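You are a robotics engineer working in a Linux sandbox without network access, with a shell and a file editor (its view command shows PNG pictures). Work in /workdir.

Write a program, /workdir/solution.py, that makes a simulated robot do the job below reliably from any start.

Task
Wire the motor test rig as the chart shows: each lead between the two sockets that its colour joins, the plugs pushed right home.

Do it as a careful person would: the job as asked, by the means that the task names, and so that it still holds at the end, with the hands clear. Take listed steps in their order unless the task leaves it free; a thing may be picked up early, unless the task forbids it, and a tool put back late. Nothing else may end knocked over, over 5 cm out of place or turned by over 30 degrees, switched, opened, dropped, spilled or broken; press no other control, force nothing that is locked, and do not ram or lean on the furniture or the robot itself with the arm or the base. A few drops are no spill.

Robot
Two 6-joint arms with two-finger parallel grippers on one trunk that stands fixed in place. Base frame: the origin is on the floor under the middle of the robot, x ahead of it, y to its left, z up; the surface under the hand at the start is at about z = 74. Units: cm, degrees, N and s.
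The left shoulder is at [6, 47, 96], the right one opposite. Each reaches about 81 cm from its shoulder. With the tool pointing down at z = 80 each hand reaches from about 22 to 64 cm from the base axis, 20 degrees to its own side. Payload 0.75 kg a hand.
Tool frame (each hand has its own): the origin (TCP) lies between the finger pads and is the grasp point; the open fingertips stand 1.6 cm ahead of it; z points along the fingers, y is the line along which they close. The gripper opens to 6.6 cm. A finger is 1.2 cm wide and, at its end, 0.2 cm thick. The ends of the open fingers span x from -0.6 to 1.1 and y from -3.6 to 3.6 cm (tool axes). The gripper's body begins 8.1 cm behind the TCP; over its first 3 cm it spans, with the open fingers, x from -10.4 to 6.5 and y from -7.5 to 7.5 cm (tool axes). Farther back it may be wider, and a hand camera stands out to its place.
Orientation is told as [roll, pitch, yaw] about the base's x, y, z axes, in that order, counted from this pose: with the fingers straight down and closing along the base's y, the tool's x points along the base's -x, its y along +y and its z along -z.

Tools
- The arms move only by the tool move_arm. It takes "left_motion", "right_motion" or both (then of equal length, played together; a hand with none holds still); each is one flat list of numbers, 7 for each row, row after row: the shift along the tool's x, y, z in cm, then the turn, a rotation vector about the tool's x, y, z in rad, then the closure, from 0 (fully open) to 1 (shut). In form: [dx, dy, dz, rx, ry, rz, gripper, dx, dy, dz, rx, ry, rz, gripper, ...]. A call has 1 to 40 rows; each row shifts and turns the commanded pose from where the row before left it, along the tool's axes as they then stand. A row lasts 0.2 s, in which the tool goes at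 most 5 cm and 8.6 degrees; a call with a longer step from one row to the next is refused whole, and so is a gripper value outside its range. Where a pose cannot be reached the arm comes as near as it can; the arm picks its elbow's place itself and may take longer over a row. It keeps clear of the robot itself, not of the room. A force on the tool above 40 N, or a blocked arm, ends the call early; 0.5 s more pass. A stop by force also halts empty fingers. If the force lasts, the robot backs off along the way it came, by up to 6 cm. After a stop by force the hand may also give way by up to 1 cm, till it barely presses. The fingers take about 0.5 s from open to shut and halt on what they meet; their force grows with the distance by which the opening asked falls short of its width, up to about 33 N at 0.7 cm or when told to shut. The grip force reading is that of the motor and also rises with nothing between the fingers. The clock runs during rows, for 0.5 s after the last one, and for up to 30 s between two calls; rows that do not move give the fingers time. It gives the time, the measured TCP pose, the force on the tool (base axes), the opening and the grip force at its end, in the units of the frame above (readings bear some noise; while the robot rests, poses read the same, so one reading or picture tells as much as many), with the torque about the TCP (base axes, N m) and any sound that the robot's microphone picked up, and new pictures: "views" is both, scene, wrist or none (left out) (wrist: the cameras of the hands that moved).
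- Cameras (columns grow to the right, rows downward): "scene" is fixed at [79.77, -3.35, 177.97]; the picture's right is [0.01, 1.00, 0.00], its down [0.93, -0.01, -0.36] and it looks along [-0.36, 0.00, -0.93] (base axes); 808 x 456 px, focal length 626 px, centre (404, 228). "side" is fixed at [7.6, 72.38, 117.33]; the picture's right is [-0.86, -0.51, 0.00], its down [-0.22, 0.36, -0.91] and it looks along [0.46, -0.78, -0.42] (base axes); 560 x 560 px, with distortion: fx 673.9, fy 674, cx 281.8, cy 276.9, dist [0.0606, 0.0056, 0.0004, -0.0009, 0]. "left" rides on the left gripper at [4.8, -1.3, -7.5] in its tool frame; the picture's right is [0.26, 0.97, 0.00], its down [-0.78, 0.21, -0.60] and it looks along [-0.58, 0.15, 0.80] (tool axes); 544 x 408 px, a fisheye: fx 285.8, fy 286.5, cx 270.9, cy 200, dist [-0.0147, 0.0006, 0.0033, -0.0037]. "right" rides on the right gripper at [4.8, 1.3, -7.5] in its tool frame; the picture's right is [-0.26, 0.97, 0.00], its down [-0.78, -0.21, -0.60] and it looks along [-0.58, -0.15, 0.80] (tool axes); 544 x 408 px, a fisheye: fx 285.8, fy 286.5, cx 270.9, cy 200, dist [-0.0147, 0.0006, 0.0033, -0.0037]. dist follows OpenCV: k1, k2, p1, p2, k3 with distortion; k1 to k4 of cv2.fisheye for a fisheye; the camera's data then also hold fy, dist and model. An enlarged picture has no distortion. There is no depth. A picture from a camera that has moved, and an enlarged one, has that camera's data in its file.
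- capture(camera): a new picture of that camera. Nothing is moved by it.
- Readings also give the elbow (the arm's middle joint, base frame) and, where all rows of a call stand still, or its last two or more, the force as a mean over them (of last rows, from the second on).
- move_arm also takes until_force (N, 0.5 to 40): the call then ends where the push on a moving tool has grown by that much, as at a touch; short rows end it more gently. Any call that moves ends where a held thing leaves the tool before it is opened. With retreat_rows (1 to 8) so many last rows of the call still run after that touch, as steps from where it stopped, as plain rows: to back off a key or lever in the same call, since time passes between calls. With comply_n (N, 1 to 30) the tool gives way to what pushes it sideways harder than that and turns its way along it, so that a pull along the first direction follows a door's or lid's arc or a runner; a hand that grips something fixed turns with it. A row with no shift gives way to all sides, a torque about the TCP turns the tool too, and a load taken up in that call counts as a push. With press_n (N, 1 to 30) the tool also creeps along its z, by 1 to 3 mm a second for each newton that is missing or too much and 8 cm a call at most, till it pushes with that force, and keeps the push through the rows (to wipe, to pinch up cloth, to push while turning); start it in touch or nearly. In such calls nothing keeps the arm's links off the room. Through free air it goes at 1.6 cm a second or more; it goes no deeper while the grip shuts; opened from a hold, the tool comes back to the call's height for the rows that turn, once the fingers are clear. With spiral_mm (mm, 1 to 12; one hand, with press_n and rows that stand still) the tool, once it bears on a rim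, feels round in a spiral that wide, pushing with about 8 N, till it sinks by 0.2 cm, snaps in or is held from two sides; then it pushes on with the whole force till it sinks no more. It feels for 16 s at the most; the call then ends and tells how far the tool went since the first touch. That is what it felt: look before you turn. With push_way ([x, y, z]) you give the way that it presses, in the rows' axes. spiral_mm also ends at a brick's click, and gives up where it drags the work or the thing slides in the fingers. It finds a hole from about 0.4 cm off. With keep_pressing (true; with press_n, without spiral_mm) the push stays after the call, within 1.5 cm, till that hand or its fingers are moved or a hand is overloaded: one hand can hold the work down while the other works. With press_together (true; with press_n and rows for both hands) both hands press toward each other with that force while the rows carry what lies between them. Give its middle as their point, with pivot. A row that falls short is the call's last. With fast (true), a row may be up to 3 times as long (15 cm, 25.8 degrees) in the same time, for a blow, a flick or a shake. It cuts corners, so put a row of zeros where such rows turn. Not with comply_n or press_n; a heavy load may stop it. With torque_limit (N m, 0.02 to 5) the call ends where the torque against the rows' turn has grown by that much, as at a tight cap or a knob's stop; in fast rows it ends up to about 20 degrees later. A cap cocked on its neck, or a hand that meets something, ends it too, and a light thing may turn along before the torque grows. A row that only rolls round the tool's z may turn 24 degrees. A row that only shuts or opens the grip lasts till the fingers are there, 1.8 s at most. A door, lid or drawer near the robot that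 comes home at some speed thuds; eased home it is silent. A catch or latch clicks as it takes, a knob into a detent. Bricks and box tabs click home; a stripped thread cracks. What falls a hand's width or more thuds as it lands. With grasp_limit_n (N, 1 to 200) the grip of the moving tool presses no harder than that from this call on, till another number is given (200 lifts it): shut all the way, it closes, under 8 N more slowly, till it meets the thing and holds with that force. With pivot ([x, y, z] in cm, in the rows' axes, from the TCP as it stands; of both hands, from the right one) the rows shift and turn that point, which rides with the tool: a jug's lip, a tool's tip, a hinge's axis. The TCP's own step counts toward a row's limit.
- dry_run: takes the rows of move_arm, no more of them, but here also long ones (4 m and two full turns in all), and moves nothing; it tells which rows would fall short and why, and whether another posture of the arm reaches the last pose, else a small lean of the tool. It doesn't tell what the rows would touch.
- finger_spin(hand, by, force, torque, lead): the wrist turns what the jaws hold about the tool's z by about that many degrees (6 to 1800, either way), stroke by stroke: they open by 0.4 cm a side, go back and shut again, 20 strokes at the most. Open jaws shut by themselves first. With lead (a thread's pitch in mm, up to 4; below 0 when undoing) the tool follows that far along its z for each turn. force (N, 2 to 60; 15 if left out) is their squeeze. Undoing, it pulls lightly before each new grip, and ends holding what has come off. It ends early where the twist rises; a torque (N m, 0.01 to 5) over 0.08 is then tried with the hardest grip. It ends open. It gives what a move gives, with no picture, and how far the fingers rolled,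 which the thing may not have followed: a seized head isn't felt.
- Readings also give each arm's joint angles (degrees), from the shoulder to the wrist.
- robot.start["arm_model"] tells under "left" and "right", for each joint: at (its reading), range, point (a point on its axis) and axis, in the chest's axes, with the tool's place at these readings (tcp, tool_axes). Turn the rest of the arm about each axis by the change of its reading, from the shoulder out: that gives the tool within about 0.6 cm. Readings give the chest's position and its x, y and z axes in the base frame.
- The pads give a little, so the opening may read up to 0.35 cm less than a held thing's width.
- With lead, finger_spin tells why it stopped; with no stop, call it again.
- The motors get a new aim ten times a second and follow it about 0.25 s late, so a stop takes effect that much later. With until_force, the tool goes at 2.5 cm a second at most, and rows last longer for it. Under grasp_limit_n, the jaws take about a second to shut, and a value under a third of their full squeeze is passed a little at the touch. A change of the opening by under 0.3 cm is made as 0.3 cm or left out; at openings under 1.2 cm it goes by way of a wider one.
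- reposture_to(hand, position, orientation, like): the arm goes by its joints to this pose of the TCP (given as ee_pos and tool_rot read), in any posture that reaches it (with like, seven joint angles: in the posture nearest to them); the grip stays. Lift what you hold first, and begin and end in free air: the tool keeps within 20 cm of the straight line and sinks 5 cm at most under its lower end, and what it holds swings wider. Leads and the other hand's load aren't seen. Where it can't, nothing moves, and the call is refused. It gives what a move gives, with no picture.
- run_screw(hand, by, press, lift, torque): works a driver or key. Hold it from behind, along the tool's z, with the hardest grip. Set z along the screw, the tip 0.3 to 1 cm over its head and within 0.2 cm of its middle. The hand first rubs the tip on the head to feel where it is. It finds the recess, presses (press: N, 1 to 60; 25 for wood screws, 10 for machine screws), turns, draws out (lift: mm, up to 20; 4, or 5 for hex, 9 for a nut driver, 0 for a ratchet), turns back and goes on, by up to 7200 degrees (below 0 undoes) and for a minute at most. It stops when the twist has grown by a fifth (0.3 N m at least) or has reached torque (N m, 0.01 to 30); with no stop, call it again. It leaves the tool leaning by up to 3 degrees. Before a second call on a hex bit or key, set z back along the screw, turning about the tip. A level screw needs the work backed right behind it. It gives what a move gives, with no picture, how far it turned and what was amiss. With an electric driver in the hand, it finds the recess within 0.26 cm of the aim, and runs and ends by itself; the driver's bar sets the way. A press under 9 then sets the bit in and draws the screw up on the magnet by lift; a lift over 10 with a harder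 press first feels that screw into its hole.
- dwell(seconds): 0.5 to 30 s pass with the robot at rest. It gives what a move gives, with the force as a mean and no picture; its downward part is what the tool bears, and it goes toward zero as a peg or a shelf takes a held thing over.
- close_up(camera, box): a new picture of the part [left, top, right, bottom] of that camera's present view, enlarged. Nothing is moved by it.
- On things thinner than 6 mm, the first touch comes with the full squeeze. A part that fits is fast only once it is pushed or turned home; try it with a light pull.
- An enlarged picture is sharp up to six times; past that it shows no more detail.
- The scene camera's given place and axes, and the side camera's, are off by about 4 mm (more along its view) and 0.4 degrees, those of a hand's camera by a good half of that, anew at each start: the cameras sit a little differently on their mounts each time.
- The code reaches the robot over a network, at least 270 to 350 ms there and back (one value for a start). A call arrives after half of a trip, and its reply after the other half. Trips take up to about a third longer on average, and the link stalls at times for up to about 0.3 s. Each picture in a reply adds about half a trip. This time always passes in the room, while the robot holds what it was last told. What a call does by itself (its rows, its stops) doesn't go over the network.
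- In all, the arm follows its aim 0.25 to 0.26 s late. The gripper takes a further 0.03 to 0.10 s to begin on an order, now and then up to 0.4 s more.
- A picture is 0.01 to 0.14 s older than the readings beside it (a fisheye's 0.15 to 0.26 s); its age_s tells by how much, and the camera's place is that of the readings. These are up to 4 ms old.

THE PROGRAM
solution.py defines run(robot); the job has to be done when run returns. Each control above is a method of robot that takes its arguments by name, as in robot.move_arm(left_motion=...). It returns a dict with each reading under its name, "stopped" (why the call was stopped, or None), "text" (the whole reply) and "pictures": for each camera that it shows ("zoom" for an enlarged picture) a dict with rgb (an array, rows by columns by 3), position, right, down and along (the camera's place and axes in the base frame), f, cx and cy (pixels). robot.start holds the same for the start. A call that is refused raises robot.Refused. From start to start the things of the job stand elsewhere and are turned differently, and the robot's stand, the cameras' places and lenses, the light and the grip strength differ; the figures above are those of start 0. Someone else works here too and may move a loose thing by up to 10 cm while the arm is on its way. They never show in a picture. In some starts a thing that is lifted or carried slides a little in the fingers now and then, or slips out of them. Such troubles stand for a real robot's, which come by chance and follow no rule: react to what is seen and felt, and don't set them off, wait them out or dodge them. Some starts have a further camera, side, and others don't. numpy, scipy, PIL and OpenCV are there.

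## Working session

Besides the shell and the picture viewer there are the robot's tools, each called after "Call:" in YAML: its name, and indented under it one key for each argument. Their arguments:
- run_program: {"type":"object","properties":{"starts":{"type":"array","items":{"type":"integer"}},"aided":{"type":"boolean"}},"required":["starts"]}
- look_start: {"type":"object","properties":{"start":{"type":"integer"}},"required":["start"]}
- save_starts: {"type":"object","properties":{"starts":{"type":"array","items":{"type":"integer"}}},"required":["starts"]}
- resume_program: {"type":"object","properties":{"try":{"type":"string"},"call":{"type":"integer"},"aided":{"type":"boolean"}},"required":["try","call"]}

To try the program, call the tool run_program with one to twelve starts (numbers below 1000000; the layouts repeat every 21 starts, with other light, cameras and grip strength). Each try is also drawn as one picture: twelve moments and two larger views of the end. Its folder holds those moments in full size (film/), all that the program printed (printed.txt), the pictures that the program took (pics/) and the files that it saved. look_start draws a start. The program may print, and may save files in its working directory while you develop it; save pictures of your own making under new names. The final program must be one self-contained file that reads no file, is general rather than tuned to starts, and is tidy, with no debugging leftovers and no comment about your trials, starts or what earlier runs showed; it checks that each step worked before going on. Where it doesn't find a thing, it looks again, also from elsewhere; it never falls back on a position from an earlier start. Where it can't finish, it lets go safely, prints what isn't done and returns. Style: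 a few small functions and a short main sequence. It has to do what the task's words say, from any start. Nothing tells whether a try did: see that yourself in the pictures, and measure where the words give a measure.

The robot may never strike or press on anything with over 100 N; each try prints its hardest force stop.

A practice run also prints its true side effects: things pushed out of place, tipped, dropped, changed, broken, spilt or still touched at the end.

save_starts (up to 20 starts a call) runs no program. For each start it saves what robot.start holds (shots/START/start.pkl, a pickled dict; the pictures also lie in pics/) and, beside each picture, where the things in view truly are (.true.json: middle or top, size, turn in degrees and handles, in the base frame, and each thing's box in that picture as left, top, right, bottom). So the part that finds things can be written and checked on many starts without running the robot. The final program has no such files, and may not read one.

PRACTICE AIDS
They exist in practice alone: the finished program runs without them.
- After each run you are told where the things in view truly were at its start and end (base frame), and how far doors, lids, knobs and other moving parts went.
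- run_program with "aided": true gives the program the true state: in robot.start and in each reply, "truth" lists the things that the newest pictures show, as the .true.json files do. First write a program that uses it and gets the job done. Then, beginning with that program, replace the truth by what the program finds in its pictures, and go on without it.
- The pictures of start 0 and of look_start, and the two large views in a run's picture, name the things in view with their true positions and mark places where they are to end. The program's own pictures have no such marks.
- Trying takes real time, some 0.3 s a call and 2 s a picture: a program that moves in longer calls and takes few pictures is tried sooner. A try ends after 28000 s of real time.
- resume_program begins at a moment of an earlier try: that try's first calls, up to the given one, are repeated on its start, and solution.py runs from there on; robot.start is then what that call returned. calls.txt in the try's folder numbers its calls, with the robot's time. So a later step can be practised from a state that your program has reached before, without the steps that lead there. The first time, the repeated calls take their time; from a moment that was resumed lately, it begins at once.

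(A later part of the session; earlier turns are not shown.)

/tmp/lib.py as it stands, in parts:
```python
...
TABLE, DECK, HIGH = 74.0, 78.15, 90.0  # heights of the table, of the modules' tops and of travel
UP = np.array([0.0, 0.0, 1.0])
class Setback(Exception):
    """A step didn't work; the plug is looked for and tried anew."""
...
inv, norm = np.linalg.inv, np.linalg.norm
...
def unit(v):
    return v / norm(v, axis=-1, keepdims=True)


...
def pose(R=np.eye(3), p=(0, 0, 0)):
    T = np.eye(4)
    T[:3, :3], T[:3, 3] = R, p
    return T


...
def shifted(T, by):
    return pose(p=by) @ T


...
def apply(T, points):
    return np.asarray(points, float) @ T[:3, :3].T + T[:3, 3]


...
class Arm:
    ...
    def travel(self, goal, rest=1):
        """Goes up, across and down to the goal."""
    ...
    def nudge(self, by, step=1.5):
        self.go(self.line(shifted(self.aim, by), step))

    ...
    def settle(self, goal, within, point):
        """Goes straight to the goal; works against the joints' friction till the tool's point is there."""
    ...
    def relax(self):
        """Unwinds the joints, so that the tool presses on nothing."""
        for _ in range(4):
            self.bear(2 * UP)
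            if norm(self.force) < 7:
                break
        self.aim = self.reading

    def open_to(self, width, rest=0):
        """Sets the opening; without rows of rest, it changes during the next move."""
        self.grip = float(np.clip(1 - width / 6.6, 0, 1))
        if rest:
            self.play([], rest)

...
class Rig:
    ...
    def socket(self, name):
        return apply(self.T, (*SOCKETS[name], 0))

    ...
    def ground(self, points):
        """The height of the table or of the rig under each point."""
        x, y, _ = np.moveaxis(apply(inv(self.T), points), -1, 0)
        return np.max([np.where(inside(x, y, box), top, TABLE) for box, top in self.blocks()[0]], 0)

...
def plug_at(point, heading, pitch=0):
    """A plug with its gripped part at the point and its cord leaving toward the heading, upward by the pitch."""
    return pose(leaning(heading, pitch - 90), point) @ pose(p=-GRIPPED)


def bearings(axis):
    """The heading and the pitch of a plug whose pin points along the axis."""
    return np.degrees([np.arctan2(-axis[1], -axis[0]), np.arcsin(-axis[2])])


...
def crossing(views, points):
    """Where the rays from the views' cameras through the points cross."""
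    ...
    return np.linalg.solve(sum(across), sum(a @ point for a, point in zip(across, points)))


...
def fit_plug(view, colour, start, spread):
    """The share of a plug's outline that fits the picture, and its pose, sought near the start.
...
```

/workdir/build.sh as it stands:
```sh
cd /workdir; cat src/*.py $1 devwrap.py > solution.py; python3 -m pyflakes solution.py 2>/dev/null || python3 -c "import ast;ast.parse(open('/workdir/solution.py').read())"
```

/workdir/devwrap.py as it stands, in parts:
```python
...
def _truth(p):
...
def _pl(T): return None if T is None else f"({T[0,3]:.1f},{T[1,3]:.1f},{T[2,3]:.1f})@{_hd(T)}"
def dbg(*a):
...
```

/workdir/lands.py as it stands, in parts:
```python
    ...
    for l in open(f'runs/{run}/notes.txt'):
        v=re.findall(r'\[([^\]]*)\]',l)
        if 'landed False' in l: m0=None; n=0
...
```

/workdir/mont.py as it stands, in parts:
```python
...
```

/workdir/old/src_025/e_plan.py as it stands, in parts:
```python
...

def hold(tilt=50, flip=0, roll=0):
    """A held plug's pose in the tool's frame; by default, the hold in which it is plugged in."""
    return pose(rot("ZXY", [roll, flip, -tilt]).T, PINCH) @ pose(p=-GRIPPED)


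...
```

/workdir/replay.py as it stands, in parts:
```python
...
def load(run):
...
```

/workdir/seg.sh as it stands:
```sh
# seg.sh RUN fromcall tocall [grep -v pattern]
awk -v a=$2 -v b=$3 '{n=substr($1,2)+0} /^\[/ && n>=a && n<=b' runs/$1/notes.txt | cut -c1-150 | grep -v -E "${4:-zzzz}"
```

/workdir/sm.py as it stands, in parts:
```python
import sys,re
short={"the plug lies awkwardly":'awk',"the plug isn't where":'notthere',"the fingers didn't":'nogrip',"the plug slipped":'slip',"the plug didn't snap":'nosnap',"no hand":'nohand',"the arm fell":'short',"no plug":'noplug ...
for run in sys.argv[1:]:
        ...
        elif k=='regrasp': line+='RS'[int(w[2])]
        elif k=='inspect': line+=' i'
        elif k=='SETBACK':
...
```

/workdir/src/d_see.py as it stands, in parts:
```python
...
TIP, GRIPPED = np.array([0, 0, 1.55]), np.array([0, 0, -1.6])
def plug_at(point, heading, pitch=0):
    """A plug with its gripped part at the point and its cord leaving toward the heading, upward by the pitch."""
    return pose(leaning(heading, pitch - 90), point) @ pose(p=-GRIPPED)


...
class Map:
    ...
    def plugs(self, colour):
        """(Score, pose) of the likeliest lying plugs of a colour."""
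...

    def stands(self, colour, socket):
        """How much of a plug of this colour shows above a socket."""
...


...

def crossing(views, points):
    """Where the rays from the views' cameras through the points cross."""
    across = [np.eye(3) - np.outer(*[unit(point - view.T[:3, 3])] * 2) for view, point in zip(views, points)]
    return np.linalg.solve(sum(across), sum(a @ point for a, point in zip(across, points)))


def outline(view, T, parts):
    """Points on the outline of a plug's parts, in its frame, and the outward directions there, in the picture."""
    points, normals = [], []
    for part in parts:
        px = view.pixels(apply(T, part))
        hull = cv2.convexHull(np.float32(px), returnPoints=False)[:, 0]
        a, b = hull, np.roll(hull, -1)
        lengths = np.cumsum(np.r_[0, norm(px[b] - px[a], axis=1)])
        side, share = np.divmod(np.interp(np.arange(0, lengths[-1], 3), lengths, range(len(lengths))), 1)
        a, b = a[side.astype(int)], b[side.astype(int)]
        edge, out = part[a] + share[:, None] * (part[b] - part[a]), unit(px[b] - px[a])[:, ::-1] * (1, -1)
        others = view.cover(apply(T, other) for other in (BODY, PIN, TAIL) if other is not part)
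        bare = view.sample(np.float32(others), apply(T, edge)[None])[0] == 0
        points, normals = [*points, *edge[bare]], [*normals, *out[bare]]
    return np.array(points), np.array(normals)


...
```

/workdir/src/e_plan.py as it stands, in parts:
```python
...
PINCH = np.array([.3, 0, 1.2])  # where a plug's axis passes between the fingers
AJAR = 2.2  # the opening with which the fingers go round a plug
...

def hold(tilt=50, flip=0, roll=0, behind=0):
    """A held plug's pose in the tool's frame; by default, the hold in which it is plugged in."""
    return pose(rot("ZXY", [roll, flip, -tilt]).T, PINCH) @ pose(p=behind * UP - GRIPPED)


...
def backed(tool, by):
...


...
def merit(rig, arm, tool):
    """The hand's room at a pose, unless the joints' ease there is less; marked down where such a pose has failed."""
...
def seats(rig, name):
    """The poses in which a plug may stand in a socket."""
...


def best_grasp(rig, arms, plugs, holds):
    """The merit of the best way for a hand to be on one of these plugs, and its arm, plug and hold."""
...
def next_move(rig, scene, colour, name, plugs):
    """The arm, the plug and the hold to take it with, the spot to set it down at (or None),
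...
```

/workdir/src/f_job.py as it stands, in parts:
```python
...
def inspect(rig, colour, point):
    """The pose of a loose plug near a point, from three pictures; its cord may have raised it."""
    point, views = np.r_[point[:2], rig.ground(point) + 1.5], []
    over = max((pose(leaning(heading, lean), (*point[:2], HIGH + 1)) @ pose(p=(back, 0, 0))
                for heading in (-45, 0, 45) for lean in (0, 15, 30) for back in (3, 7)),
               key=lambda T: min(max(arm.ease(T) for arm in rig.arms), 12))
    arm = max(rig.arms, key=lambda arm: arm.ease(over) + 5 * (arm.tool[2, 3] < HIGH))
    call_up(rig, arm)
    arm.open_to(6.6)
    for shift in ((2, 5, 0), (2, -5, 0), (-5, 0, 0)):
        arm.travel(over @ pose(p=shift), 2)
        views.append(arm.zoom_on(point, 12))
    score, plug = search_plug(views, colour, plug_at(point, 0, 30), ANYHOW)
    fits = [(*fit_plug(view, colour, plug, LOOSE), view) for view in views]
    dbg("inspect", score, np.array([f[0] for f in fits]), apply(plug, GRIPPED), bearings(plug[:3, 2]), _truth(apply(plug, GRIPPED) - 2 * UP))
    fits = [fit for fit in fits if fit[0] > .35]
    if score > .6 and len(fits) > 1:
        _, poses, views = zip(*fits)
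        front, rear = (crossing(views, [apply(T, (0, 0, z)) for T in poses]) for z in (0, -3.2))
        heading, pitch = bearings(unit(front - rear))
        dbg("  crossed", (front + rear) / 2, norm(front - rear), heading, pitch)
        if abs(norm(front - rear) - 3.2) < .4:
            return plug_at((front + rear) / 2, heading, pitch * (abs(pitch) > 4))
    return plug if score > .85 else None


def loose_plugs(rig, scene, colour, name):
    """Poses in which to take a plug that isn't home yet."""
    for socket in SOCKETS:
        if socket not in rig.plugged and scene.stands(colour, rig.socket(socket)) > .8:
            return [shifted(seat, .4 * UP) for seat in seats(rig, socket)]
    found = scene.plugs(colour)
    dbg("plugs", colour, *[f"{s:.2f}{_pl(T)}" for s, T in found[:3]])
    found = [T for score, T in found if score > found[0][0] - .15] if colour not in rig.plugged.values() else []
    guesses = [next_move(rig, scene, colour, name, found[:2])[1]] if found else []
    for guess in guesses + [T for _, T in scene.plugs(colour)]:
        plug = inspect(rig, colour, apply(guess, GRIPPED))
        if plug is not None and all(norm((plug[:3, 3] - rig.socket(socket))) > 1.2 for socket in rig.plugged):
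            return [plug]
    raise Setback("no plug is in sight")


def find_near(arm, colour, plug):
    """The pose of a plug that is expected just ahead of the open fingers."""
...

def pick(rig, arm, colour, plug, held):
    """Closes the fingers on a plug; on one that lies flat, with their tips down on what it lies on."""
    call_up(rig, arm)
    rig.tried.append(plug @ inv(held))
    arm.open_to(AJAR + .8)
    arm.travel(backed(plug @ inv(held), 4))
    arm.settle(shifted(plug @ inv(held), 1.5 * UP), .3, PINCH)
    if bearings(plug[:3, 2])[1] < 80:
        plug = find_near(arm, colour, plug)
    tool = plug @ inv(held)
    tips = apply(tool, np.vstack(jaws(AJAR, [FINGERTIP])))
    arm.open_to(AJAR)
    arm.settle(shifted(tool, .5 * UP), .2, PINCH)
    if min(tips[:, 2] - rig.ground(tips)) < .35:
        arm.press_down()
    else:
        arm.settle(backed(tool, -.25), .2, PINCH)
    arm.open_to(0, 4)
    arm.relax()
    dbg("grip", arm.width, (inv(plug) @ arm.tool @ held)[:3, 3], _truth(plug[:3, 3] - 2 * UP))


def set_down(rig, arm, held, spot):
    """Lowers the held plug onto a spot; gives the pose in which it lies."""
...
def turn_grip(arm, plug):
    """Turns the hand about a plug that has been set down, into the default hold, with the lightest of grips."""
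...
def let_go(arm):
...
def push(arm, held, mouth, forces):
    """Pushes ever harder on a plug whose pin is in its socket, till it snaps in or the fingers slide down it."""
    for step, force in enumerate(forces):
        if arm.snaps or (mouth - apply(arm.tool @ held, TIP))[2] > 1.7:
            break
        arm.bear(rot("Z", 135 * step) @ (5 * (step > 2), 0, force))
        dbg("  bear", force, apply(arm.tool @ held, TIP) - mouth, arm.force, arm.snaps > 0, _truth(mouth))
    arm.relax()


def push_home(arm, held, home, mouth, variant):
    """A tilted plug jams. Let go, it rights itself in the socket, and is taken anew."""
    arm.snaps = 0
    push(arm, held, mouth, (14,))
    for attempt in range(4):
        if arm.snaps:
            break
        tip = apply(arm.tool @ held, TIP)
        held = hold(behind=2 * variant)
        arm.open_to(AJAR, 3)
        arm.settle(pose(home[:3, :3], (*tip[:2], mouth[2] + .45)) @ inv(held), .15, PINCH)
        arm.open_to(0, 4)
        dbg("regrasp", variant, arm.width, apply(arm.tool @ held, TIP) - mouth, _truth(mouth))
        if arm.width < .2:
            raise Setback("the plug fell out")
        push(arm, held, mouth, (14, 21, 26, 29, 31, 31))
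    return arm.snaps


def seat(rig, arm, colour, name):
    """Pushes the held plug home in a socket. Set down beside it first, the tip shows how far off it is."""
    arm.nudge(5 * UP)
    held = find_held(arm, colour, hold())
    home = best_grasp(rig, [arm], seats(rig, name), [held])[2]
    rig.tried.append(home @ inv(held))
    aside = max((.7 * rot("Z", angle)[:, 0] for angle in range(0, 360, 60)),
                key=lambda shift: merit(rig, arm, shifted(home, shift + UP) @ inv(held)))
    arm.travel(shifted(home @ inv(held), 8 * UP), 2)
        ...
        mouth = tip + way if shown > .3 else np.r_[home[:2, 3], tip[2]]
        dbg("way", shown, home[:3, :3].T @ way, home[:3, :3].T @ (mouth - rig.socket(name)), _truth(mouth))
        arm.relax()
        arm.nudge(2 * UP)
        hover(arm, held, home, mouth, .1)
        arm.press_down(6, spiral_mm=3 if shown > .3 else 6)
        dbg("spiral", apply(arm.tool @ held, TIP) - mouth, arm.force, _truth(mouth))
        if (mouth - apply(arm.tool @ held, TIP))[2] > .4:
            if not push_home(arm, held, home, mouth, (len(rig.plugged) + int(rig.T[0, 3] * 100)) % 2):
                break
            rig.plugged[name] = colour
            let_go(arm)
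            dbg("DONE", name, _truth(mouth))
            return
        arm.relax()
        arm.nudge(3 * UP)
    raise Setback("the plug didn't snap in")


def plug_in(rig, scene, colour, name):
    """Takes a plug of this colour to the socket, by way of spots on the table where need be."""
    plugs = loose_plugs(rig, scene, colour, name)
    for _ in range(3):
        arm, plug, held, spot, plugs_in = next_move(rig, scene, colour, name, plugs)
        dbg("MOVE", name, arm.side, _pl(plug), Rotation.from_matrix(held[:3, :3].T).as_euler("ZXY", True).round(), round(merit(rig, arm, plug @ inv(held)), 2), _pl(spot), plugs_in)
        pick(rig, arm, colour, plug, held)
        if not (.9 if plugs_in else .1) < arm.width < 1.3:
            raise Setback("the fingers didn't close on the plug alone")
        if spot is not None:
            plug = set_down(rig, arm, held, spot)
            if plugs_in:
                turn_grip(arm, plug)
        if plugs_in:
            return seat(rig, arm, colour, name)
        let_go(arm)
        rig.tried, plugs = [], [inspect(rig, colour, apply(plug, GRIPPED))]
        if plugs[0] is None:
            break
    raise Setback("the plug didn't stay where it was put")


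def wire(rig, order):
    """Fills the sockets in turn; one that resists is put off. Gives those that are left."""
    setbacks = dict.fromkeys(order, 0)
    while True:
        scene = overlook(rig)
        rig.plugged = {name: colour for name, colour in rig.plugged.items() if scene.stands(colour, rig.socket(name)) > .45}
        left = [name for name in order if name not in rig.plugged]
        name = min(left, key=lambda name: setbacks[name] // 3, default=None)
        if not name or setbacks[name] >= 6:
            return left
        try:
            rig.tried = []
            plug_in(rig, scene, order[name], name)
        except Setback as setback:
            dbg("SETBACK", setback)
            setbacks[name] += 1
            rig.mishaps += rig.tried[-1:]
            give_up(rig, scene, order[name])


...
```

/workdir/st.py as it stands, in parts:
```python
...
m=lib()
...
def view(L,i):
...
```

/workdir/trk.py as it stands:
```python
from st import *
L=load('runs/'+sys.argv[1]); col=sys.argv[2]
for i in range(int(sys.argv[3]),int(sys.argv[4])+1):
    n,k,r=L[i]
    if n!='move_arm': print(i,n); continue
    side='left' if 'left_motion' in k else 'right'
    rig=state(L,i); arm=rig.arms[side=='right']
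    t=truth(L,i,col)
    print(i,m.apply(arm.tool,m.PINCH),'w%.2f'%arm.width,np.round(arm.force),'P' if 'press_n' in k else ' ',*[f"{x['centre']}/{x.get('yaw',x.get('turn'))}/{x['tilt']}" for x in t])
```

```bash
cd /workdir; python3 sm.py 026_start{9,11,3}; grep -h -E "inspect|crossed|regrasp|bear|STOP" runs/026_start9/notes.txt | cut -c1-130
```

```text
026_start9
   147 ok  MOTOR +      i34Rt.v-S<79 fell>87Rd#<97 the force on the tool >105Rd.v-S---#!
   230 ok  SPEED WIPER  i158Rl i180Rt.v-R-!
026_start11
   86 ok  MOTOR +      i34Rt.v-R-!
   187 ok  SPEED WIPER  i97Rl<108 nogrip> i122Rl i144Rd.v-S--!
026_start3
   82 ok  MOTOR +      i34Rt.v-R-!
   144 ok  SPEED WIPER  i93Rt.v-S--!
[34] inspect 1.1 [0.76 0.77 0.79] [ 55.06 -36.68  74.34] [0.95 1.7 ] T[53.9, -37.1, 74.6]/90
[34]   crossed [ 55.06 -36.67  74.41] 3.21 2.09 3.95
[72]   bear 14 [-0.02  0.04 -1.14] [-1.   0.  12.6] False T[54.1, -24.2, 79.7]/1
[79] regrasp 1 0.18 [ 0.07  0.18 -0.84] T[54.0, -24.2, 79.7]/2
[97] STOP stopped in row 4 (right hand): the force on the tool passed its limit at 40 N (the reading
[132]   bear 14 [-0.04  0.05 -1.15] [ 0.   1.5 10.2] False T[54.0, -24.2, 79.7]/0
[140] regrasp 1 0.36 [-0.14  0.07 -1.2 ] T[54.0, -24.2, 79.8]/1
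[141]   bear 14 [-0.08  0.15 -1.15] [3.7 2.5 2.9] False T[54.0, -24.1, 79.8]/2
[142]   bear 21 [ 0.    0.24 -1.16] [-1.6  1.  17.8] False T[54.1, -24.1, 79.8]/3
[143]   bear 26 [ 0.02  0.26 -1.15] [-0.4 -0.8 24.4] False T[54.1, -24.1, 79.8]/3
[144] STOP stopped in row 3 (right hand): the held thing left the tool; the commanded pose is now the
[144]   bear 29 [-2.01 -0.24 -4.5 ] [1.8 1.7 2.1] True T[54.0, -24.2, 79.3]/1
[158] inspect 1.09 [0.81 0.85 0.71] [ 52.75 -31.53  74.6 ] [-165.42   -0.98] T[52.7, -31.8, 74.6]/90
[158]   crossed [ 52.74 -31.52  74.57] 3.24 -165.35 1.42
[180] inspect 1.07 [0.91 0.76 0.81] [ 45.51 -40.94  74.72] [34.47 -2.77] T[44.5, -41.6, 74.7]/84
[180]   crossed [ 45.57 -40.92  74.67] 3.19 34.54 0.41
[219]   bear 14 [ 0.06  0.03 -1.18] [-2.7 -4.2 14.5] False T[44.6, -21.7, 79.7]/1
[224] regrasp 0 1.09 [ 0.14 -0.04 -1.18] T[44.6, -21.6, 79.7]/0
[225]   bear 14 [ 0.15 -0.07 -1.17] [ 4.   2.6 11.5] False T[44.6, -21.6, 79.7]/0
[226]   bear 21 [ 0.13 -0.07 -1.65] [ 2.9  3.2 13.5] True T[44.6, -21.6, 79.3]/0
```

```bash
cd /workdir && sh seg.sh 026_start9 79 112 | cut -c1-170; python3 trk.py 026_start9 blue 87 99 | cut -c1-120; sh seg.sh 026_start11 97 125 settle | cut -c1-150; cat > t_tmp.py <<'E'
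from st import *
import glob,re
for run in sorted(glob.glob('runs/'+sys.argv[1]+'*')):
    L=load(run)
    for l in open(run+'/notes.txt'):
        if ' inspect ' not in l: continue
        i=int(l[1:l.index(']')]); c=np.array([float(x) for x in re.findall(r'\[([^\]]*)\]',l)[2].split()]); b=[float(x) for x in re.findall(r'\[([^\]]*)\]',l)[3].split()]
        T=[t for j in (i-4,i-2,i) for t in L[j][2].get('truth',[]) if t['name'].endswith('plug')]
        if not T: continue
        t=min(T,key=lambda t:np.linalg.norm(t['centre']-c)); col=t['name'].split()[0]
        vs=[view(L,j)[2] for j in (i-4,i-2,i)]; P=m.plug_at(c,*b)
        for it in range(2):
            F=[m.fit_plug(v,col,P,np.array([15,8,15,.3,.3,.3])/(1,3)[it]) for v in vs]
            f,r=(m.crossing(vs,[m.apply(T,(0,0,z)) for _,T in F]) for z in (0,-3.2))
            N=[m.unit(np.cross(T[:3,2],T[:3,3]-v.T[:3,3])) for (_,T),v in zip(F,vs)]; a=np.linalg.svd(N)[2][-1]; a*=np.sign(a@(f-r))
            print(run[5:],i,90-t['tilt'],m.bearings(m.unit(f-r)),m.bearings(a),m.apply(m.plug_at((f+r)/2,*m.bearings(a)),(0,0,-1.08))-t['centre']) if it==0 else print('      ',m.bearings(a))
            P=m.plug_at((f+r)/2,*m.bearings(a))
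E
python3 t_tmp.py 026
```

```text
[79] regrasp 1 0.18 [ 0.07  0.18 -0.84] T[54.0, -24.2, 79.7]/2
[79] SETBACK the plug fell out
[87] MOVE MOTOR + right (54.5,-23.9,78.6)@-180 [ -0.   0. -50.] 1.53 None True
[91] settle 3 [ 0.07 -0.02  0.2 ] [-0.15 -0.43 -0.66]
[92] settle 1 [ 0.07  0.08 -0.31] [ 0.11 -0.48 -0.57]
[94] settle 2 [-0.03 -0.06 -0.22] [ 0.16 -0.55 -0.7 ]
[96] grip 1.08 [-0.17  0.1  -0.07] T[54.0, -24.2, 79.8]/1
[97] STOP stopped in row 4 (right hand): the force on the tool passed its limit at 40 N (the reading
[97] SETBACK stopped in row 4 (right hand): the force on the tool passed its limit at 40 N (the readings are from after the stop); the commanded pose 
[105] MOVE MOTOR + right (54.5,-23.9,78.6)@-180 [ -0.   0. -50.] 1.53 None True
[108] settle 2 [ 0.04 -0.08  0.15] [-0.21 -0.25 -0.16]
[110] settle 2 [ 0.08 -0.11 -0.13] [ 0.19 -0.31 -0.41]
[112] settle 2 [-0.02  0.01 -0.17] [ 0.2  -0.33 -0.54]
87 close_up
88 [ 52.49 -22.26  83.72] w2.97 [0. 1. 3.]   [54.8, -31.1, 74.9]/-129.0/74 [54.0, -24.2, 79.8]/-105.0/1
89 [ 53.97 -24.04  81.62] w2.97 [-0.  1.  4.]   [54.8, -31.1, 74.9]/-129.0/74 [54.0, -24.2, 79.8]/-105.0/1
90 [ 54.09 -24.21  81.3 ] w2.97 [-5. -4.  3.]   [54.8, -31.1, 74.9]/-129.0/74 [54.0, -24.2, 79.8]/-105.0/1
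91 [ 54.38 -23.9   81.45] w2.97 [-5. -5.  1.]   [54.8, -31.1, 74.9]/-129.0/74 [54.0, -24.2, 79.8]/-105.0/1
92 [ 54.38 -24.    80.96] w2.17 [-6. -4.  3.]   [54.8, -31.1, 74.9]/-129.0/74 [54.0, -24.2, 79.8]/-105.0/1
93 [ 54.63 -23.96  80.46] w2.17 [-5. -3.  3.]   [54.8, -31.1, 74.9]/-129.0/74 [54.0, -24.2, 79.8]/-105.0/1
94 [ 54.65 -23.95  80.21] w2.17 [-6. -4.  3.]   [54.8, -31.1, 74.9]/-129.0/74 [54.0, -24.2, 79.8]/-105.0/1
95 [ 54.69 -23.89  80.2 ] w1.08 [-6. -4.  3.]   [54.8, -31.1, 74.9]/-129.0/74 [54.0, -24.2, 79.8]/-106.0/1
96 [ 54.66 -23.92  80.22] w1.08 [ 1. -1.  2.]   [54.8, -31.1, 74.9]/-129.0/74 [54.0, -24.2, 79.8]/-106.0/1
97 [ 54.23 -23.66  80.85] w1.11 [ 2.  2. -1.]   [54.8, -31.1, 74.9]/-131.0/74 [53.8, -24.1, 80.1]/-102.0/6
98 [ 54.25 -23.61  80.85] w1.10 [3. 3. 2.]   [54.8, -31.1, 74.9]/-131.0/74 [53.8, -24.1, 80.1]/-103.0/6
99 [ 54.25 -23.58  80.78] w2.50 [2. 1. 1.]   [54.8, -31.1, 74.9]/-131.0/74 [54.1, -24.3, 80.1]/-103.0/3
[97] inspect 0.95 [0.56 0.85 0.72] [ 55.38 -20.94  76.43] [29.56 21.3 ] T[55.0, -21.8, 75.6]/54
[97]   crossed [ 55.44 -20.89  76.36] 3.26 34.14 28.59
[97] MOVE SPEED WIPER right (54.3,-21.7,75.6)@34 [-18.   0. -95.] 1.52 (37.9,-26.8,74.5)@45 False
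[101] near 1.13 0.88 [ 54.27 -22.14  75.57] [ 0.1  -0.38  0.25] [ 4.66  0.52 -2.15]
[108] grip 0.0 [-0.21 -0.03 -0.02] T[55.0, -21.5, 74.9]/73
[108] SETBACK the fingers didn't close on the plug alone
[116] plugs blue 0.97(54.2,-21.3,74.5)@15 0.76(68.4,-15.6,74.5)@150 0.48(64.5,-18.1,74.5)@15
[122] inspect 0.83 [0.55 0.44 0.81] [ 55.55 -20.75  75.23] [28.82 13.1 ] T[55.0, -21.5, 74.9]/73
[122]   crossed [ 55.58 -20.64  75.37] 3.16 26.09 15.08
[122] MOVE SPEED WIPER right (54.2,-21.3,75.0)@26 [162.   0. 100.] 0.93 (37.9,-26.8,74.5)@45 False
026_start11 34 0 [-2.88  1.48] [-3.06  0.72] [ 0.43  0.54 -0.17]
       [-3.62 -1.56]
026_start11 97 36 [34.48 29.21] [38.76 35.74] [0.1  0.64 0.46]
       [39.22 36.21]
026_start11 122 17 [26.26 15.29] [26.99 16.98] [0.13 0.63 0.31]
       [27.17 15.24]
026_start11 144 16 [30.38 14.16] [31.65 18.07] [ 0.37  0.41 -0.06]
       [33.76 22.29]
026_start3 34 0 [11.6  -3.62] [13.19  2.14] [-0.33 -0.49 -0.14]
       [13.03  1.59]
026_start3 93 15 [76.73 13.12] [76.96 14.19] [-0.39 -0.45  0.08]
       [76.9  14.43]
026_start9 34 0 [2.08 4.24] [1.39 1.32] [ 0.64  0.42 -0.19]
       [ 0.75 -0.77]
026_start9 158 0 [-165.65    2.24] [-166.9     6.74] [ 0.54  0.41 -0.05]
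       [-164.62    0.9 ]
026_start9 180 6 [34.64  0.92] [35.76  4.65] [0.64 0.41 0.04]
       [35.87  7.6 ]
```

```bash
cd /workdir && python3 - <<'E'
def sub(path, old, new, count=1):
    s=open(path).read(); assert old in s, (path, old[:50]); open(path,'w').write(s.replace(old,new,count))
def cut(path, a, b, new):
    s=open(path).read(); i=s.index(a); j=s.index(b,i) if b else len(s); open(path,'w').write(s[:i]+new+s[j:])
cut('src/d_see.py','def crossing(','def outline(','''def triangulate(views, plugs):
    """The point and the axis on which a plug's poses, each fitted in one view, agree."""
    points = [apply(plug, GRIPPED) for plug in plugs]
    rays = [unit(point - view.T[:3, 3]) for view, point in zip(views, points)]
    across = [np.eye(3) - np.outer(ray, ray) for ray in rays]
    planes = [unit(np.cross(ray, plug[:3, 2])) for ray, plug in zip(rays, plugs)]
    axis = np.linalg.solve(sum(np.outer(n, n) for n in planes) + .003 * np.eye(3), sum(plug[:3, 2] for plug in plugs))
    return np.linalg.solve(sum(across), sum(a @ point for a, point in zip(across, points))), unit(axis)


''')
p='src/f_job.py'
cut(p,'        front, rear = (crossing','    return plug if score > .85','''        point, axis = triangulate(views, poses)
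        heading, pitch = bearings(axis)
        dbg("  crossed", point, heading, pitch)
        return plug_at(point, heading, pitch * (pitch > 8 or point[2] > TABLE + .8))
''')
cut(p,'def loose_plugs(','    found = scene.plugs(colour)\n','''def loose_plug(rig, scene, colour, name):
    """The pose of a plug that isn't home yet; of two, the handier one."""
''')
sub(p,'            return [plug]\n','            return plug\n')
sub(p,'''def pick(rig, arm, colour, plug, held):
    """Closes the fingers on a plug; on one that lies flat, with their tips down on what it lies on."""''',
'''def pick(rig, arm, colour, plug, held, deeper):
    """Closes the fingers on a plug; with their tips down on the ground, if that is at most so much deeper."""''')
sub(p,'''    if bearings(plug[:3, 2])[1] < 80:
        plug = find_near(arm, colour, plug)
    tool''','''    plug = find_near(arm, colour, plug)
    tool''')
sub(p,'rig.ground(tips)) < .35:','rig.ground(tips)) < deeper:')
sub(p,'pick(rig, arm, colour, plug, held)\n        if not','pick(rig, arm, colour, plug, held, .5 if plugs_in else 1.5)\n        if not')
cut(p,'def push_home(','def seat(','''def push_home(arm, home, mouth):
    """Takes a plug that stands in its socket, anew for each push: let go, it rights itself; tilted, it would jam."""
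    for attempt in range(4):
        arm.open_to(AJAR, 3)
        arm.settle(pose(home[:3, :3], mouth + .45 * UP) @ inv(hold()), .15, PINCH)
        arm.open_to(0, 4)
        dbg("regrasp", 0, arm.width, apply(arm.tool @ hold(), TIP) - mouth, _truth(mouth))
        if not .9 < arm.width < 1.3:
            raise Setback("the plug fell out")
        if push(arm, hold(), mouth, (14, 21, 26, 29) + (31, 33) * (attempt > 0)):
            return
        mouth = np.r_[apply(arm.tool, PINCH)[:2], mouth[2]]
    raise Setback("the plug didn't snap in")


''')
sub(p,'''or the fingers slide down it."""
    for step''','''or the fingers slide down it."""
    arm.snaps = 0
    for step''')
sub(p,'''arm.snaps > 0, _truth(mouth))
    arm.relax()
''','''arm.snaps > 0, _truth(mouth))
    arm.relax()
    return arm.snaps > 0
''')
cut(p,'            if not push_home(arm, held, home','        arm.relax()\n        arm.nudge(3 * UP)','''            if not push(arm, held, mouth, (14, 20)):
                push_home(arm, home, np.r_[apply(arm.tool @ held, (0, 0, 1))[:2], mouth[2]])
            return
''')
sub(p,'''        arm.nudge(3 * UP)
    raise Setback("the plug didn't snap in")''','''        arm.nudge(3 * UP)
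    raise Setback("the pin didn't find the socket")''')
cut(p,'def plug_in(','def wire(','''def fetch(rig, scene, colour, name):
    """Gets a plug into the default hold, by way of spots on the table where need be; gives the arm that has it."""
    plug = loose_plug(rig, scene, colour, name)
    for _ in range(3):
        arm, plug, held, spot, plugs_in = next_move(rig, scene, colour, name, [plug])
        dbg("MOVE", name, arm.side, _pl(plug), Rotation.from_matrix(held[:3, :3].T).as_euler("ZXY", True).round(), round(merit(rig, arm, plug @ inv(held)), 2), _pl(spot), plugs_in)
        pick(rig, arm, colour, plug, held, .5 if plugs_in else 1.5)
        if not (.9 if plugs_in else .1) < arm.width < 1.3:
            raise Setback("the fingers didn't close on the plug alone")
        if spot is not None:
            plug = set_down(rig, arm, held, spot)
            if plugs_in:
                turn_grip(arm, plug)
        if plugs_in:
            return arm
        let_go(arm)
        rig.tried, plug = [], inspect(rig, colour, apply(plug, GRIPPED))
        if plug is None:
            break
    raise Setback("the plug didn't stay where it was put")


def plug_in(rig, scene, colour, name):
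    if scene.stands(colour, rig.socket(name)) > .8:
        _, arm, home, held = best_grasp(rig, rig.arms, seats(rig, name), [hold()])
        dbg("STANDING", name)
        rig.tried.append(home @ inv(held))
        arm.open_to(AJAR + .8)
        arm.travel(backed(shifted(home, UP) @ inv(held), 4))
        arm.settle(backed(shifted(home, UP) @ inv(held), 2), .3, PINCH)
        push_home(arm, home, rig.socket(name))
    else:
        arm = fetch(rig, scene, colour, name)
        seat(rig, arm, colour, name)
    rig.plugged[name] = colour
    dbg("DONE", name, _truth(rig.socket(name)))
    let_go(arm)


''')
sub('src/e_plan.py','def hold(tilt=50, flip=0, roll=0, behind=0):','def hold(tilt=50, flip=0, roll=0):')
sub('src/e_plan.py','pose(p=behind * UP - GRIPPED)','pose(p=-GRIPPED)')
sub('sm.py',"        elif k=='inspect'","        elif k=='STANDING': line+=' '+w[0]+'stand'\n        elif k=='inspect'")
sub('sm.py','"the plug fell"','"the pin didn":"nohole","the plug fell"')
E
sh build.sh
```

```text
(no output)
```

Call:
run_program:
  starts: [0,1,2,3,4,5,6,7,9,11]
  aided: true

```text
start 0: the program ran to its end; ended at 1313 s after 682 calls; force stops 0; side effects: none; picture: runs/027_start0/film.png
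truly, at the start (base frame, cm): red lead middle [46.6, 34.1, 74.2]; red plug middle [35.5, 32.4, 74.6], turned -71.0 degrees; red plug middle [36.9, 28.4, 74.6], turned -71.0 degrees; yellow lead middle [51.6, 23.9, 74.2]; yellow plug middle [40.3, 23.7, 74.6], turned -78.0 degrees; yellow plug middle [41.2, 19.6, 74.6], turned -78.0 degrees; green lead middle [50.5, 15.7, 74.2]; green plug middle [40.0, 11.9, 74.6], turned -59.0 degrees; green plug middle [42.2, 8.3, 74.6], turned -59.0 degrees; blue lead middle [43.0, -27.3, 74.2]; blue plug middle [31.6, -27.7, 74.6], turned -55.0 degrees; blue plug middle [34.0, -31.1, 74.6], turned -55.0 degrees; black lead middle [68.2, -35.3, 74.2]; black plug middle [57.9, -39.7, 74.6], turned -56.0 degrees; black plug middle [60.2, -43.2, 74.6], turned -56.0 degrees; wiring chart middle [77.0, 0.8, 87.3], turned -94.0 degrees
truly, at the end (base frame, cm): red lead middle [52.2, 2.8, 80.1]; red plug middle [54.0, 1.8, 79.3], turned -158.0 degrees; red plug middle [44.6, 0.0, 79.3], turned 4.0 degrees; yellow lead middle [50.1, -9.5, 80.8]; yellow plug middle [44.6, -4.4, 79.3], turned -169.0 degrees; yellow plug middle [54.0, -15.0, 79.3], turned 79.0 degrees; green lead middle [50.3, -4.8, 80.6]; green plug middle [44.6, -12.6, 79.3], turned -130.0 degrees; green plug middle [54.0, -7.4, 79.3], turned -70.0 degrees; blue lead middle [50.3, -17.9, 81.4]; blue plug middle [54.0, -19.2, 79.3], turned -30.0 degrees; blue plug middle [44.6, -16.6, 79.3], turned 24.0 degrees; black lead middle [57.3, -11.7, 83.0]; black plug middle [54.0, -22.8, 79.3], turned -21.0 degrees; black plug middle [54.0, -2.2, 79.5], turned 92.0 degrees
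left: []

start 1: the program ran to its end; ended at 1266 s after 678 calls; force stops 0; side effects: none; picture: runs/027_start1/film.png
truly, at the start (base frame, cm): red lead middle [61.2, 43.5, 74.2]; red plug middle [51.3, 38.3, 74.6], turned -51.0 degrees; red plug middle [53.9, 35.0, 74.6], turned -51.0 degrees; yellow lead middle [46.6, 29.8, 74.2]; yellow plug middle [35.7, 27.3, 74.6], turned -67.0 degrees; yellow plug middle [37.3, 23.4, 74.6], turned -67.0 degrees; green lead middle [54.7, 14.5, 74.2]; green plug middle [44.5, 19.1, 74.6], turned -104.0 degrees; green plug middle [43.5, 15.1, 74.6], turned -104.0 degrees; blue lead middle [40.0, -17.9, 74.2]; blue plug middle [33.8, -11.9, 74.6], turned -63.0 degrees; blue plug middle [35.7, -15.7, 74.6], turned -63.0 degrees; black lead middle [44.7, -39.8, 74.2]; black plug middle [36.6, -32.1, 74.6], turned -123.0 degrees; black plug middle [34.3, -35.6, 74.6], turned -123.0 degrees
truly, at the end (base frame, cm): red lead middle [50.3, 4.7, 81.2]; red plug middle [54.0, 6.8, 79.3], turned -164.0 degrees; red plug middle [44.6, 5.0, 79.3], turned -133.0 degrees; yellow lead middle [46.9, -3.1, 80.5]; yellow plug middle [44.6, 0.6, 79.3], turned -177.0 degrees; yellow plug middle [54.0, -10.0, 79.3], turned 95.0 degrees; green lead middle [50.1, -3.2, 80.9]; green plug middle [54.0, -2.4, 79.3], turned -156.0 degrees; green plug middle [44.6, -7.6, 79.3], turned 68.0 degrees; blue lead middle [49.5, -12.9, 81.0]; blue plug middle [54.0, -14.2, 79.3], turned -30.0 degrees; blue plug middle [44.6, -11.6, 79.3], turned -49.0 degrees; black lead middle [51.9, -9.1, 82.5]; black plug middle [54.0, 2.8, 79.3], turned -17.0 degrees; black plug middle [54.0, -17.8, 79.3], turned -21.0 degrees
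left: []

start 2: the program ran to its end; ended at 1960 s after 1050 calls; force stops 0; side effects: none; picture: runs/027_start2/film.png
truly, at the start (base frame, cm): red lead middle [53.3, 24.9, 74.4]; red plug middle [45.0, 32.6, 74.6], turned -122.0 degrees; red plug middle [42.9, 29.1, 74.6], turned -119.0 degrees; yellow lead middle [54.8, 18.0, 74.4]; yellow plug middle [44.1, 20.9, 74.6], turned -93.0 degrees; yellow plug middle [43.5, 16.8, 74.6], turned -94.0 degrees; green lead middle [60.2, 11.4, 74.2]; green plug middle [49.2, 13.7, 74.6], turned -91.0 degrees; green plug middle [49.1, 9.5, 74.6], turned -92.0 degrees; blue lead middle [62.4, -31.4, 74.2]; blue plug middle [53.1, -31.2, 74.6], turned -54.0 degrees; blue plug middle [55.6, -34.6, 74.6], turned -54.0 degrees; black lead middle [49.4, -36.0, 74.2]; black plug middle [41.6, -28.0, 74.6], turned -125.0 degrees; black plug middle [39.2, -31.4, 74.6], turned -125.0 degrees
truly, at the end (base frame, cm): red lead middle [52.6, 1.9, 80.7]; red plug middle [44.6, 0.0, 79.3], turned 127.0 degrees; red plug middle [54.0, 1.8, 79.3], turned -170.0 degrees; yellow lead middle [47.4, -7.6, 80.8]; yellow plug middle [54.0, -15.0, 79.3], turned -145.0 degrees; yellow plug middle [44.6, -4.4, 79.3], turned -175.0 degrees; green lead middle [50.4, -5.7, 81.2]; green plug middle [44.6, -12.6, 79.3], turned -175.0 degrees; green plug middle [54.0, -7.4, 79.3], turned -162.0 degrees; blue lead middle [53.3, -19.3, 82.1]; blue plug middle [54.0, -19.2, 79.3], turned -23.0 degrees; blue plug middle [44.6, -16.6, 79.3], turned -3.0 degrees; black lead middle [52.9, -11.0, 81.1]; black plug middle [49.2, -4.1, 78.8], turned 175.0 degrees; black plug middle [54.0, -22.8, 79.3], turned -33.0 degrees
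left: ['SUPPLY -']

start 3: the program ran to its end; ended at 1429 s after 732 calls; force stops 0; side effects: none; picture: runs/027_start3/film.png
truly, at the start (base frame, cm): red lead middle [61.9, 30.9, 74.2]; red plug middle [52.1, 35.9, 74.6], turned -111.0 degrees; red plug middle [50.5, 32.0, 74.6], turned -104.0 degrees; yellow lead middle [45.7, 22.4, 74.2]; yellow plug middle [35.1, 17.9, 74.6], turned -56.0 degrees; yellow plug middle [37.7, 14.7, 74.6], turned -56.0 degrees; green lead middle [54.1, 24.1, 74.3]; green plug middle [43.2, 22.2, 74.6], turned -67.0 degrees; green plug middle [44.5, 18.0, 74.6], turned -68.0 degrees; blue lead middle [61.4, -27.0, 74.2]; blue plug middle [52.5, -24.9, 74.6], turned -77.0 degrees; blue plug middle [53.4, -29.0, 74.6], turned -77.0 degrees; black lead middle [56.5, -46.5, 74.2]; black plug middle [48.6, -38.6, 74.6], turned -124.0 degrees; black plug middle [46.2, -42.1, 74.6], turned -124.0 degrees; wiring chart middle [77.6, -7.8, 87.3], turned -99.0 degrees
truly, at the end (base frame, cm): red lead middle [50.9, 5.3, 82.0]; red plug middle [44.6, 5.0, 79.3], turned 97.0 degrees; red plug middle [54.0, 6.8, 79.3], turned -167.0 degrees; yellow lead middle [51.2, -3.2, 80.6]; yellow plug middle [44.6, 0.6, 79.3], turned -99.0 degrees; yellow plug middle [54.0, -10.0, 79.3], turned 95.0 degrees; green lead middle [50.0, -2.2, 80.8]; green plug middle [44.6, -7.6, 79.3], turned 63.0 degrees; green plug middle [54.0, -2.4, 79.5], turned -26.0 degrees; blue lead middle [44.9, -7.2, 82.1]; blue plug middle [54.0, -14.2, 79.4], turned -66.0 degrees; blue plug middle [44.6, -11.6, 79.3], turned -127.0 degrees; black lead middle [50.8, -9.2, 81.4]; black plug middle [54.0, -17.8, 79.3], turned -23.0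 degrees; black plug middle [54.0, 2.8, 79.3], turned 140.0 degrees
left: []

start 4: the program ran to its end; ended at 1380 s after 717 calls; force stops 0; side effects: none; picture: runs/027_start4/film.png
truly, at the start (base frame, cm): red lead middle [45.7, 15.6, 74.2]; red plug middle [34.7, 17.0, 74.6], turned -90.0 degrees; red plug middle [34.7, 12.8, 74.6], turned -90.0 degrees; yellow lead middle [65.4, 22.9, 74.2]; yellow plug middle [54.5, 20.4, 74.6], turned -66.0 degrees; yellow plug middle [56.1, 16.5, 74.6], turned -66.0 degrees; green lead middle [58.1, 10.8, 74.2]; green plug middle [47.1, 12.8, 74.6], turned -90.0 degrees; green plug middle [47.1, 8.7, 74.6], turned -90.0 degrees; blue lead middle [43.1, -27.4, 74.2]; blue plug middle [34.3, -20.1, 74.6], turned -105.0 degrees; blue plug middle [33.2, -24.1, 74.6], turned -105.0 degrees; black lead middle [70.4, -43.2, 74.2]; black plug middle [59.4, -41.3, 74.6], turned -89.0 degrees; black plug middle [59.5, -45.5, 74.6], turned -89.0 degrees
truly, at the end (base frame, cm): red lead middle [50.0, -4.6, 84.5]; red plug middle [54.0, 1.8, 79.3], turned 19.0 degrees; red plug middle [44.6, 0.0, 79.3], turned 125.0 degrees; yellow lead middle [52.2, -6.7, 80.9]; yellow plug middle [44.6, -4.4, 79.3], turned -109.0 degrees; yellow plug middle [54.0, -15.0, 79.3], turned -79.0 degrees; green lead middle [48.5, -12.7, 81.3]; green plug middle [54.0, -7.4, 79.3], turned -70.0 degrees; green plug middle [44.6, -12.6, 79.3], turned -86.0 degrees; blue lead middle [49.9, -22.2, 80.0]; blue plug middle [44.6, -16.6, 79.3], turned 179.0 degrees; blue plug middle [54.0, -19.2, 79.3], turned -33.0 degrees; black lead middle [52.2, -12.5, 81.1]; black plug middle [54.0, -2.2, 79.3], turned -47.0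 degrees; black plug middle [54.0, -22.8, 79.3], turned -23.0 degrees
left: []

start 5: the program ran to its end; ended at 1882 s after 1022 calls; force stops 0; side effects: none; picture: runs/027_start5/film.png
truly, at the start (base frame, cm): red lead middle [48.1, 29.7, 74.2]; red plug middle [38.2, 35.0, 74.6], turned -107.0 degrees; red plug middle [36.9, 31.0, 74.6], turned -107.0 degrees; yellow lead middle [48.2, 15.2, 74.3]; yellow plug middle [37.6, 18.0, 74.6], turned -101.0 degrees; yellow plug middle [36.8, 13.8, 74.6], turned -101.0 degrees; green lead middle [55.6, 21.5, 74.2]; green plug middle [44.5, 19.8, 74.6], turned -71.0 degrees; green plug middle [45.9, 15.9, 74.6], turned -71.0 degrees; blue lead middle [48.6, -28.8, 74.2]; blue plug middle [38.1, -24.9, 74.6], turned -100.0 degrees; blue plug middle [37.4, -29.1, 74.6], turned -100.0 degrees; black lead middle [56.7, -38.4, 74.2]; black plug middle [46.6, -33.6, 74.6], turned -104.0 degrees; black plug middle [45.5, -37.7, 74.6], turned -104.0 degrees
truly, at the end (base frame, cm): red lead middle [49.1, 3.0, 82.6]; red plug middle [54.0, 6.8, 79.3], turned -165.0 degrees; red plug middle [44.6, 5.0, 79.3], turned -44.0 degrees; yellow lead middle [47.4, -2.4, 80.9]; yellow plug middle [54.0, -10.0, 79.3], turned -96.0 degrees; yellow plug middle [44.6, 0.6, 79.3], turned -179.0 degrees; green lead middle [49.9, -4.6, 80.7]; green plug middle [54.0, -2.4, 79.3], turned -158.0 degrees; green plug middle [44.6, -7.6, 79.3], turned -27.0 degrees; blue lead middle [50.4, -13.4, 80.6]; blue plug middle [44.6, -11.6, 79.3], turned -131.0 degrees; blue plug middle [54.0, -14.2, 79.3], turned -21.0 degrees; black lead middle [51.1, -9.9, 83.1]; black plug middle [54.0, 2.8, 79.3], turned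 20.0 degrees; black plug middle [54.0, -17.8, 79.3], turned -22.0 degrees
left: ['SUPPLY +']

start 6: the program ran to its end; ended at 1400 s after 764 calls; force stops 0; side effects: none; picture: runs/027_start6/film.png
truly, at the start (base frame, cm): red lead middle [47.1, 15.8, 74.2]; red plug middle [37.6, 21.9, 74.6], turned -112.0 degrees; red plug middle [36.1, 18.0, 74.6], turned -112.0 degrees; yellow lead middle [67.5, 27.7, 74.3]; yellow plug middle [58.9, 28.9, 74.6], turned -114.0 degrees; yellow plug middle [57.2, 25.1, 74.6], turned -114.0 degrees; green lead middle [61.4, 19.0, 74.2]; green plug middle [50.2, 18.8, 74.6], turned -78.0 degrees; green plug middle [51.0, 14.7, 74.6], turned -78.0 degrees; blue lead middle [40.6, -19.7, 74.2]; blue plug middle [32.5, -13.6, 74.6], turned -68.0 degrees; blue plug middle [34.1, -17.5, 74.6], turned -68.0 degrees; black lead middle [55.8, -36.7, 74.2]; black plug middle [44.7, -34.8, 74.6], turned -89.0 degrees; black plug middle [44.8, -39.0, 74.6], turned -89.0 degrees
truly, at the end (base frame, cm): red lead middle [50.4, 4.4, 81.8]; red plug middle [54.0, 6.8, 79.3], turned -165.0 degrees; red plug middle [44.6, 5.0, 79.3], turned -3.0 degrees; yellow lead middle [45.3, -3.0, 80.5]; yellow plug middle [44.6, 0.6, 79.3], turned -175.0 degrees; yellow plug middle [54.0, -10.0, 79.3], turned -46.0 degrees; green lead middle [49.0, -0.2, 81.5]; green plug middle [54.0, -2.4, 79.3], turned -156.0 degrees; green plug middle [44.6, -7.6, 79.3], turned 6.0 degrees; blue lead middle [45.4, -13.3, 82.1]; blue plug middle [54.0, -14.2, 79.3], turned -23.0 degrees; blue plug middle [44.6, -11.6, 79.3], turned -81.0 degrees; black lead middle [50.8, -9.7, 82.5]; black plug middle [54.0, 2.8, 79.3],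 turned 11.0 degrees; black plug middle [54.0, -17.8, 79.3], turned -30.0 degrees
left: []

start 7: the program ran to its end; ended at 2238 s after 1219 calls; force stops 1, the hardest at 40 N; side effects: none; picture: runs/027_start7/film.png
truly, at the start (base frame, cm): red lead middle [52.5, 36.7, 74.2]; red plug middle [41.3, 38.2, 74.6], turned -87.0 degrees; red plug middle [41.5, 34.0, 74.6], turned -87.0 degrees; yellow lead middle [66.4, 24.1, 74.2]; yellow plug middle [55.2, 24.9, 74.6], turned -83.0 degrees; yellow plug middle [55.7, 20.7, 74.6], turned -83.0 degrees; green lead middle [58.2, 17.6, 74.2]; green plug middle [47.1, 19.8, 74.6], turned -85.0 degrees; green plug middle [47.4, 15.6, 74.6], turned -85.0 degrees; blue lead middle [51.3, -27.4, 74.2]; blue plug middle [40.9, -23.2, 74.6], turned -101.0 degrees; blue plug middle [40.1, -27.4, 74.6], turned -101.0 degrees; black lead middle [50.3, -36.2, 74.2]; black plug middle [39.4, -33.4, 74.6], turned -94.0 degrees; black plug middle [39.1, -37.6, 74.6], turned -94.0 degrees
truly, at the end (base frame, cm): red lead middle [53.6, 6.1, 81.7]; red plug middle [54.0, 6.8, 79.3], turned -168.0 degrees; red plug middle [44.6, 5.0, 79.3], turned 2.0 degrees; yellow lead middle [47.6, -2.5, 80.9]; yellow plug middle [54.0, -10.0, 79.3], turned -136.0 degrees; yellow plug middle [44.6, 0.6, 79.3], turned -176.0 degrees; green lead middle [51.4, 0.4, 82.4]; green plug middle [54.0, -2.4, 79.3], turned -158.0 degrees; green plug middle [44.6, -7.6, 79.3], turned 71.0 degrees; blue lead middle [49.6, -15.8, 79.9]; blue plug middle [44.6, -11.6, 79.3], turned -137.0 degrees; blue plug middle [54.0, -14.2, 79.3], turned -98.0 degrees; black lead middle [51.3, -10.7, 82.2]; black plug middle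 [54.0, 2.8, 79.3], turned 21.0 degrees; black plug middle [54.0, -17.8, 79.3], turned -42.0 degrees
left: ['METER A']

start 9: the program ran to its end; ended at 1964 s after 986 calls; force stops 0; side effects: none; picture: runs/027_start9/film.png
truly, at the start (base frame, cm): red lead middle [60.7, 28.1, 74.2]; red plug middle [49.7, 30.5, 74.6], turned -91.0 degrees; red plug middle [49.6, 26.3, 74.6], turned -91.0 degrees; yellow lead middle [53.9, 15.6, 74.2]; yellow plug middle [42.7, 16.5, 74.6], turned -84.0 degrees; yellow plug middle [43.2, 12.3, 74.6], turned -84.0 degrees; green lead middle [58.8, 7.9, 74.2]; green plug middle [47.6, 8.4, 74.6], turned -82.0 degrees; green plug middle [48.2, 4.2, 74.6], turned -82.0 degrees; blue lead middle [62.4, -36.4, 74.3]; blue plug middle [53.9, -32.9, 74.6], turned -90.0 degrees; blue plug middle [53.9, -37.1, 74.6], turned -90.0 degrees; black lead middle [53.3, -48.7, 74.2]; black plug middle [42.3, -46.7, 74.6], turned -90.0 degrees; black plug middle [42.3, -50.8, 74.6], turned -90.0 degrees
truly, at the end (base frame, cm): red lead middle [50.3, 1.1, 83.5]; red plug middle [54.0, -3.2, 79.3], turned -110.0 degrees; red plug middle [44.6, -5.0, 79.3], turned -65.0 degrees; yellow lead middle [52.5, -14.2, 80.8]; yellow plug middle [44.6, -9.4, 79.3], turned -119.0 degrees; yellow plug middle [54.0, -20.0, 79.3], turned 72.0 degrees; green lead middle [51.4, -11.5, 81.2]; green plug middle [44.6, -17.6, 79.3], turned 69.0 degrees; green plug middle [54.0, -12.4, 79.5], turned -126.0 degrees; blue lead middle [60.2, -28.5, 80.8]; blue plug middle [53.9, -31.1, 74.9], turned 171.0 degrees; blue plug middle [54.0, -24.2, 79.3], turned -32.0 degrees; black lead middle [52.7, -15.6, 81.1]; black plug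 middle [54.0, -27.8, 79.4], turned -24.0 degrees; black plug middle [54.0, -7.2, 79.5], turned -39.0 degrees
left: ['SPEED WIPER']

start 11: the program ran to its end; ended at 2236 s after 1133 calls; force stops 0; side effects: none; picture: runs/027_start11/film.png
truly, at the start (base frame, cm): red lead middle [65.7, 32.2, 74.2]; red plug middle [56.4, 38.6, 74.6], turned -114.0 degrees; red plug middle [54.7, 34.7, 74.6], turned -114.0 degrees; yellow lead middle [62.3, 18.4, 74.2]; yellow plug middle [54.0, 26.0, 74.6], turned -121.0 degrees; yellow plug middle [51.8, 22.4, 74.6], turned -121.0 degrees; green lead middle [46.0, 11.9, 74.9]; green plug middle [35.3, 15.0, 74.6], turned -92.0 degrees; green plug middle [35.1, 10.8, 74.6], turned -92.0 degrees; blue lead middle [63.7, -27.4, 74.2]; blue plug middle [54.7, -25.0, 74.6], turned -94.0 degrees; blue plug middle [54.4, -29.2, 74.6], turned -94.0 degrees; black lead middle [53.8, -32.5, 74.2]; black plug middle [42.5, -32.9, 74.6], turned -53.0 degrees; black plug middle [45.0, -36.3, 74.6], turned -53.0 degrees
truly, at the end (base frame, cm): red lead middle [51.8, 8.3, 80.1]; red plug middle [54.0, 6.8, 79.3], turned -170.0 degrees; red plug middle [44.6, 5.0, 79.3], turned 44.0 degrees; yellow lead middle [51.2, -4.0, 82.3]; yellow plug middle [44.6, 0.6, 79.3], turned -176.0 degrees; yellow plug middle [54.0, -10.0, 79.3], turned 92.0 degrees; green lead middle [49.6, -2.6, 81.5]; green plug middle [54.0, -2.4, 79.3], turned -161.0 degrees; green plug middle [44.6, -7.6, 79.3], turned 78.0 degrees; blue lead middle [61.2, -18.3, 80.7]; blue plug middle [54.5, -21.0, 75.0], turned -169.0 degrees; blue plug middle [54.0, -14.2, 79.3], turned -34.0 degrees; black lead middle [46.4, -15.2,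 77.3]; black plug middle [54.0, -17.8, 79.3], turned -33.0 degrees; black plug middle [36.5, -2.9, 74.6], turned -117.0 degrees
left: ['SPEED WIPER', 'SUPPLY -']
```

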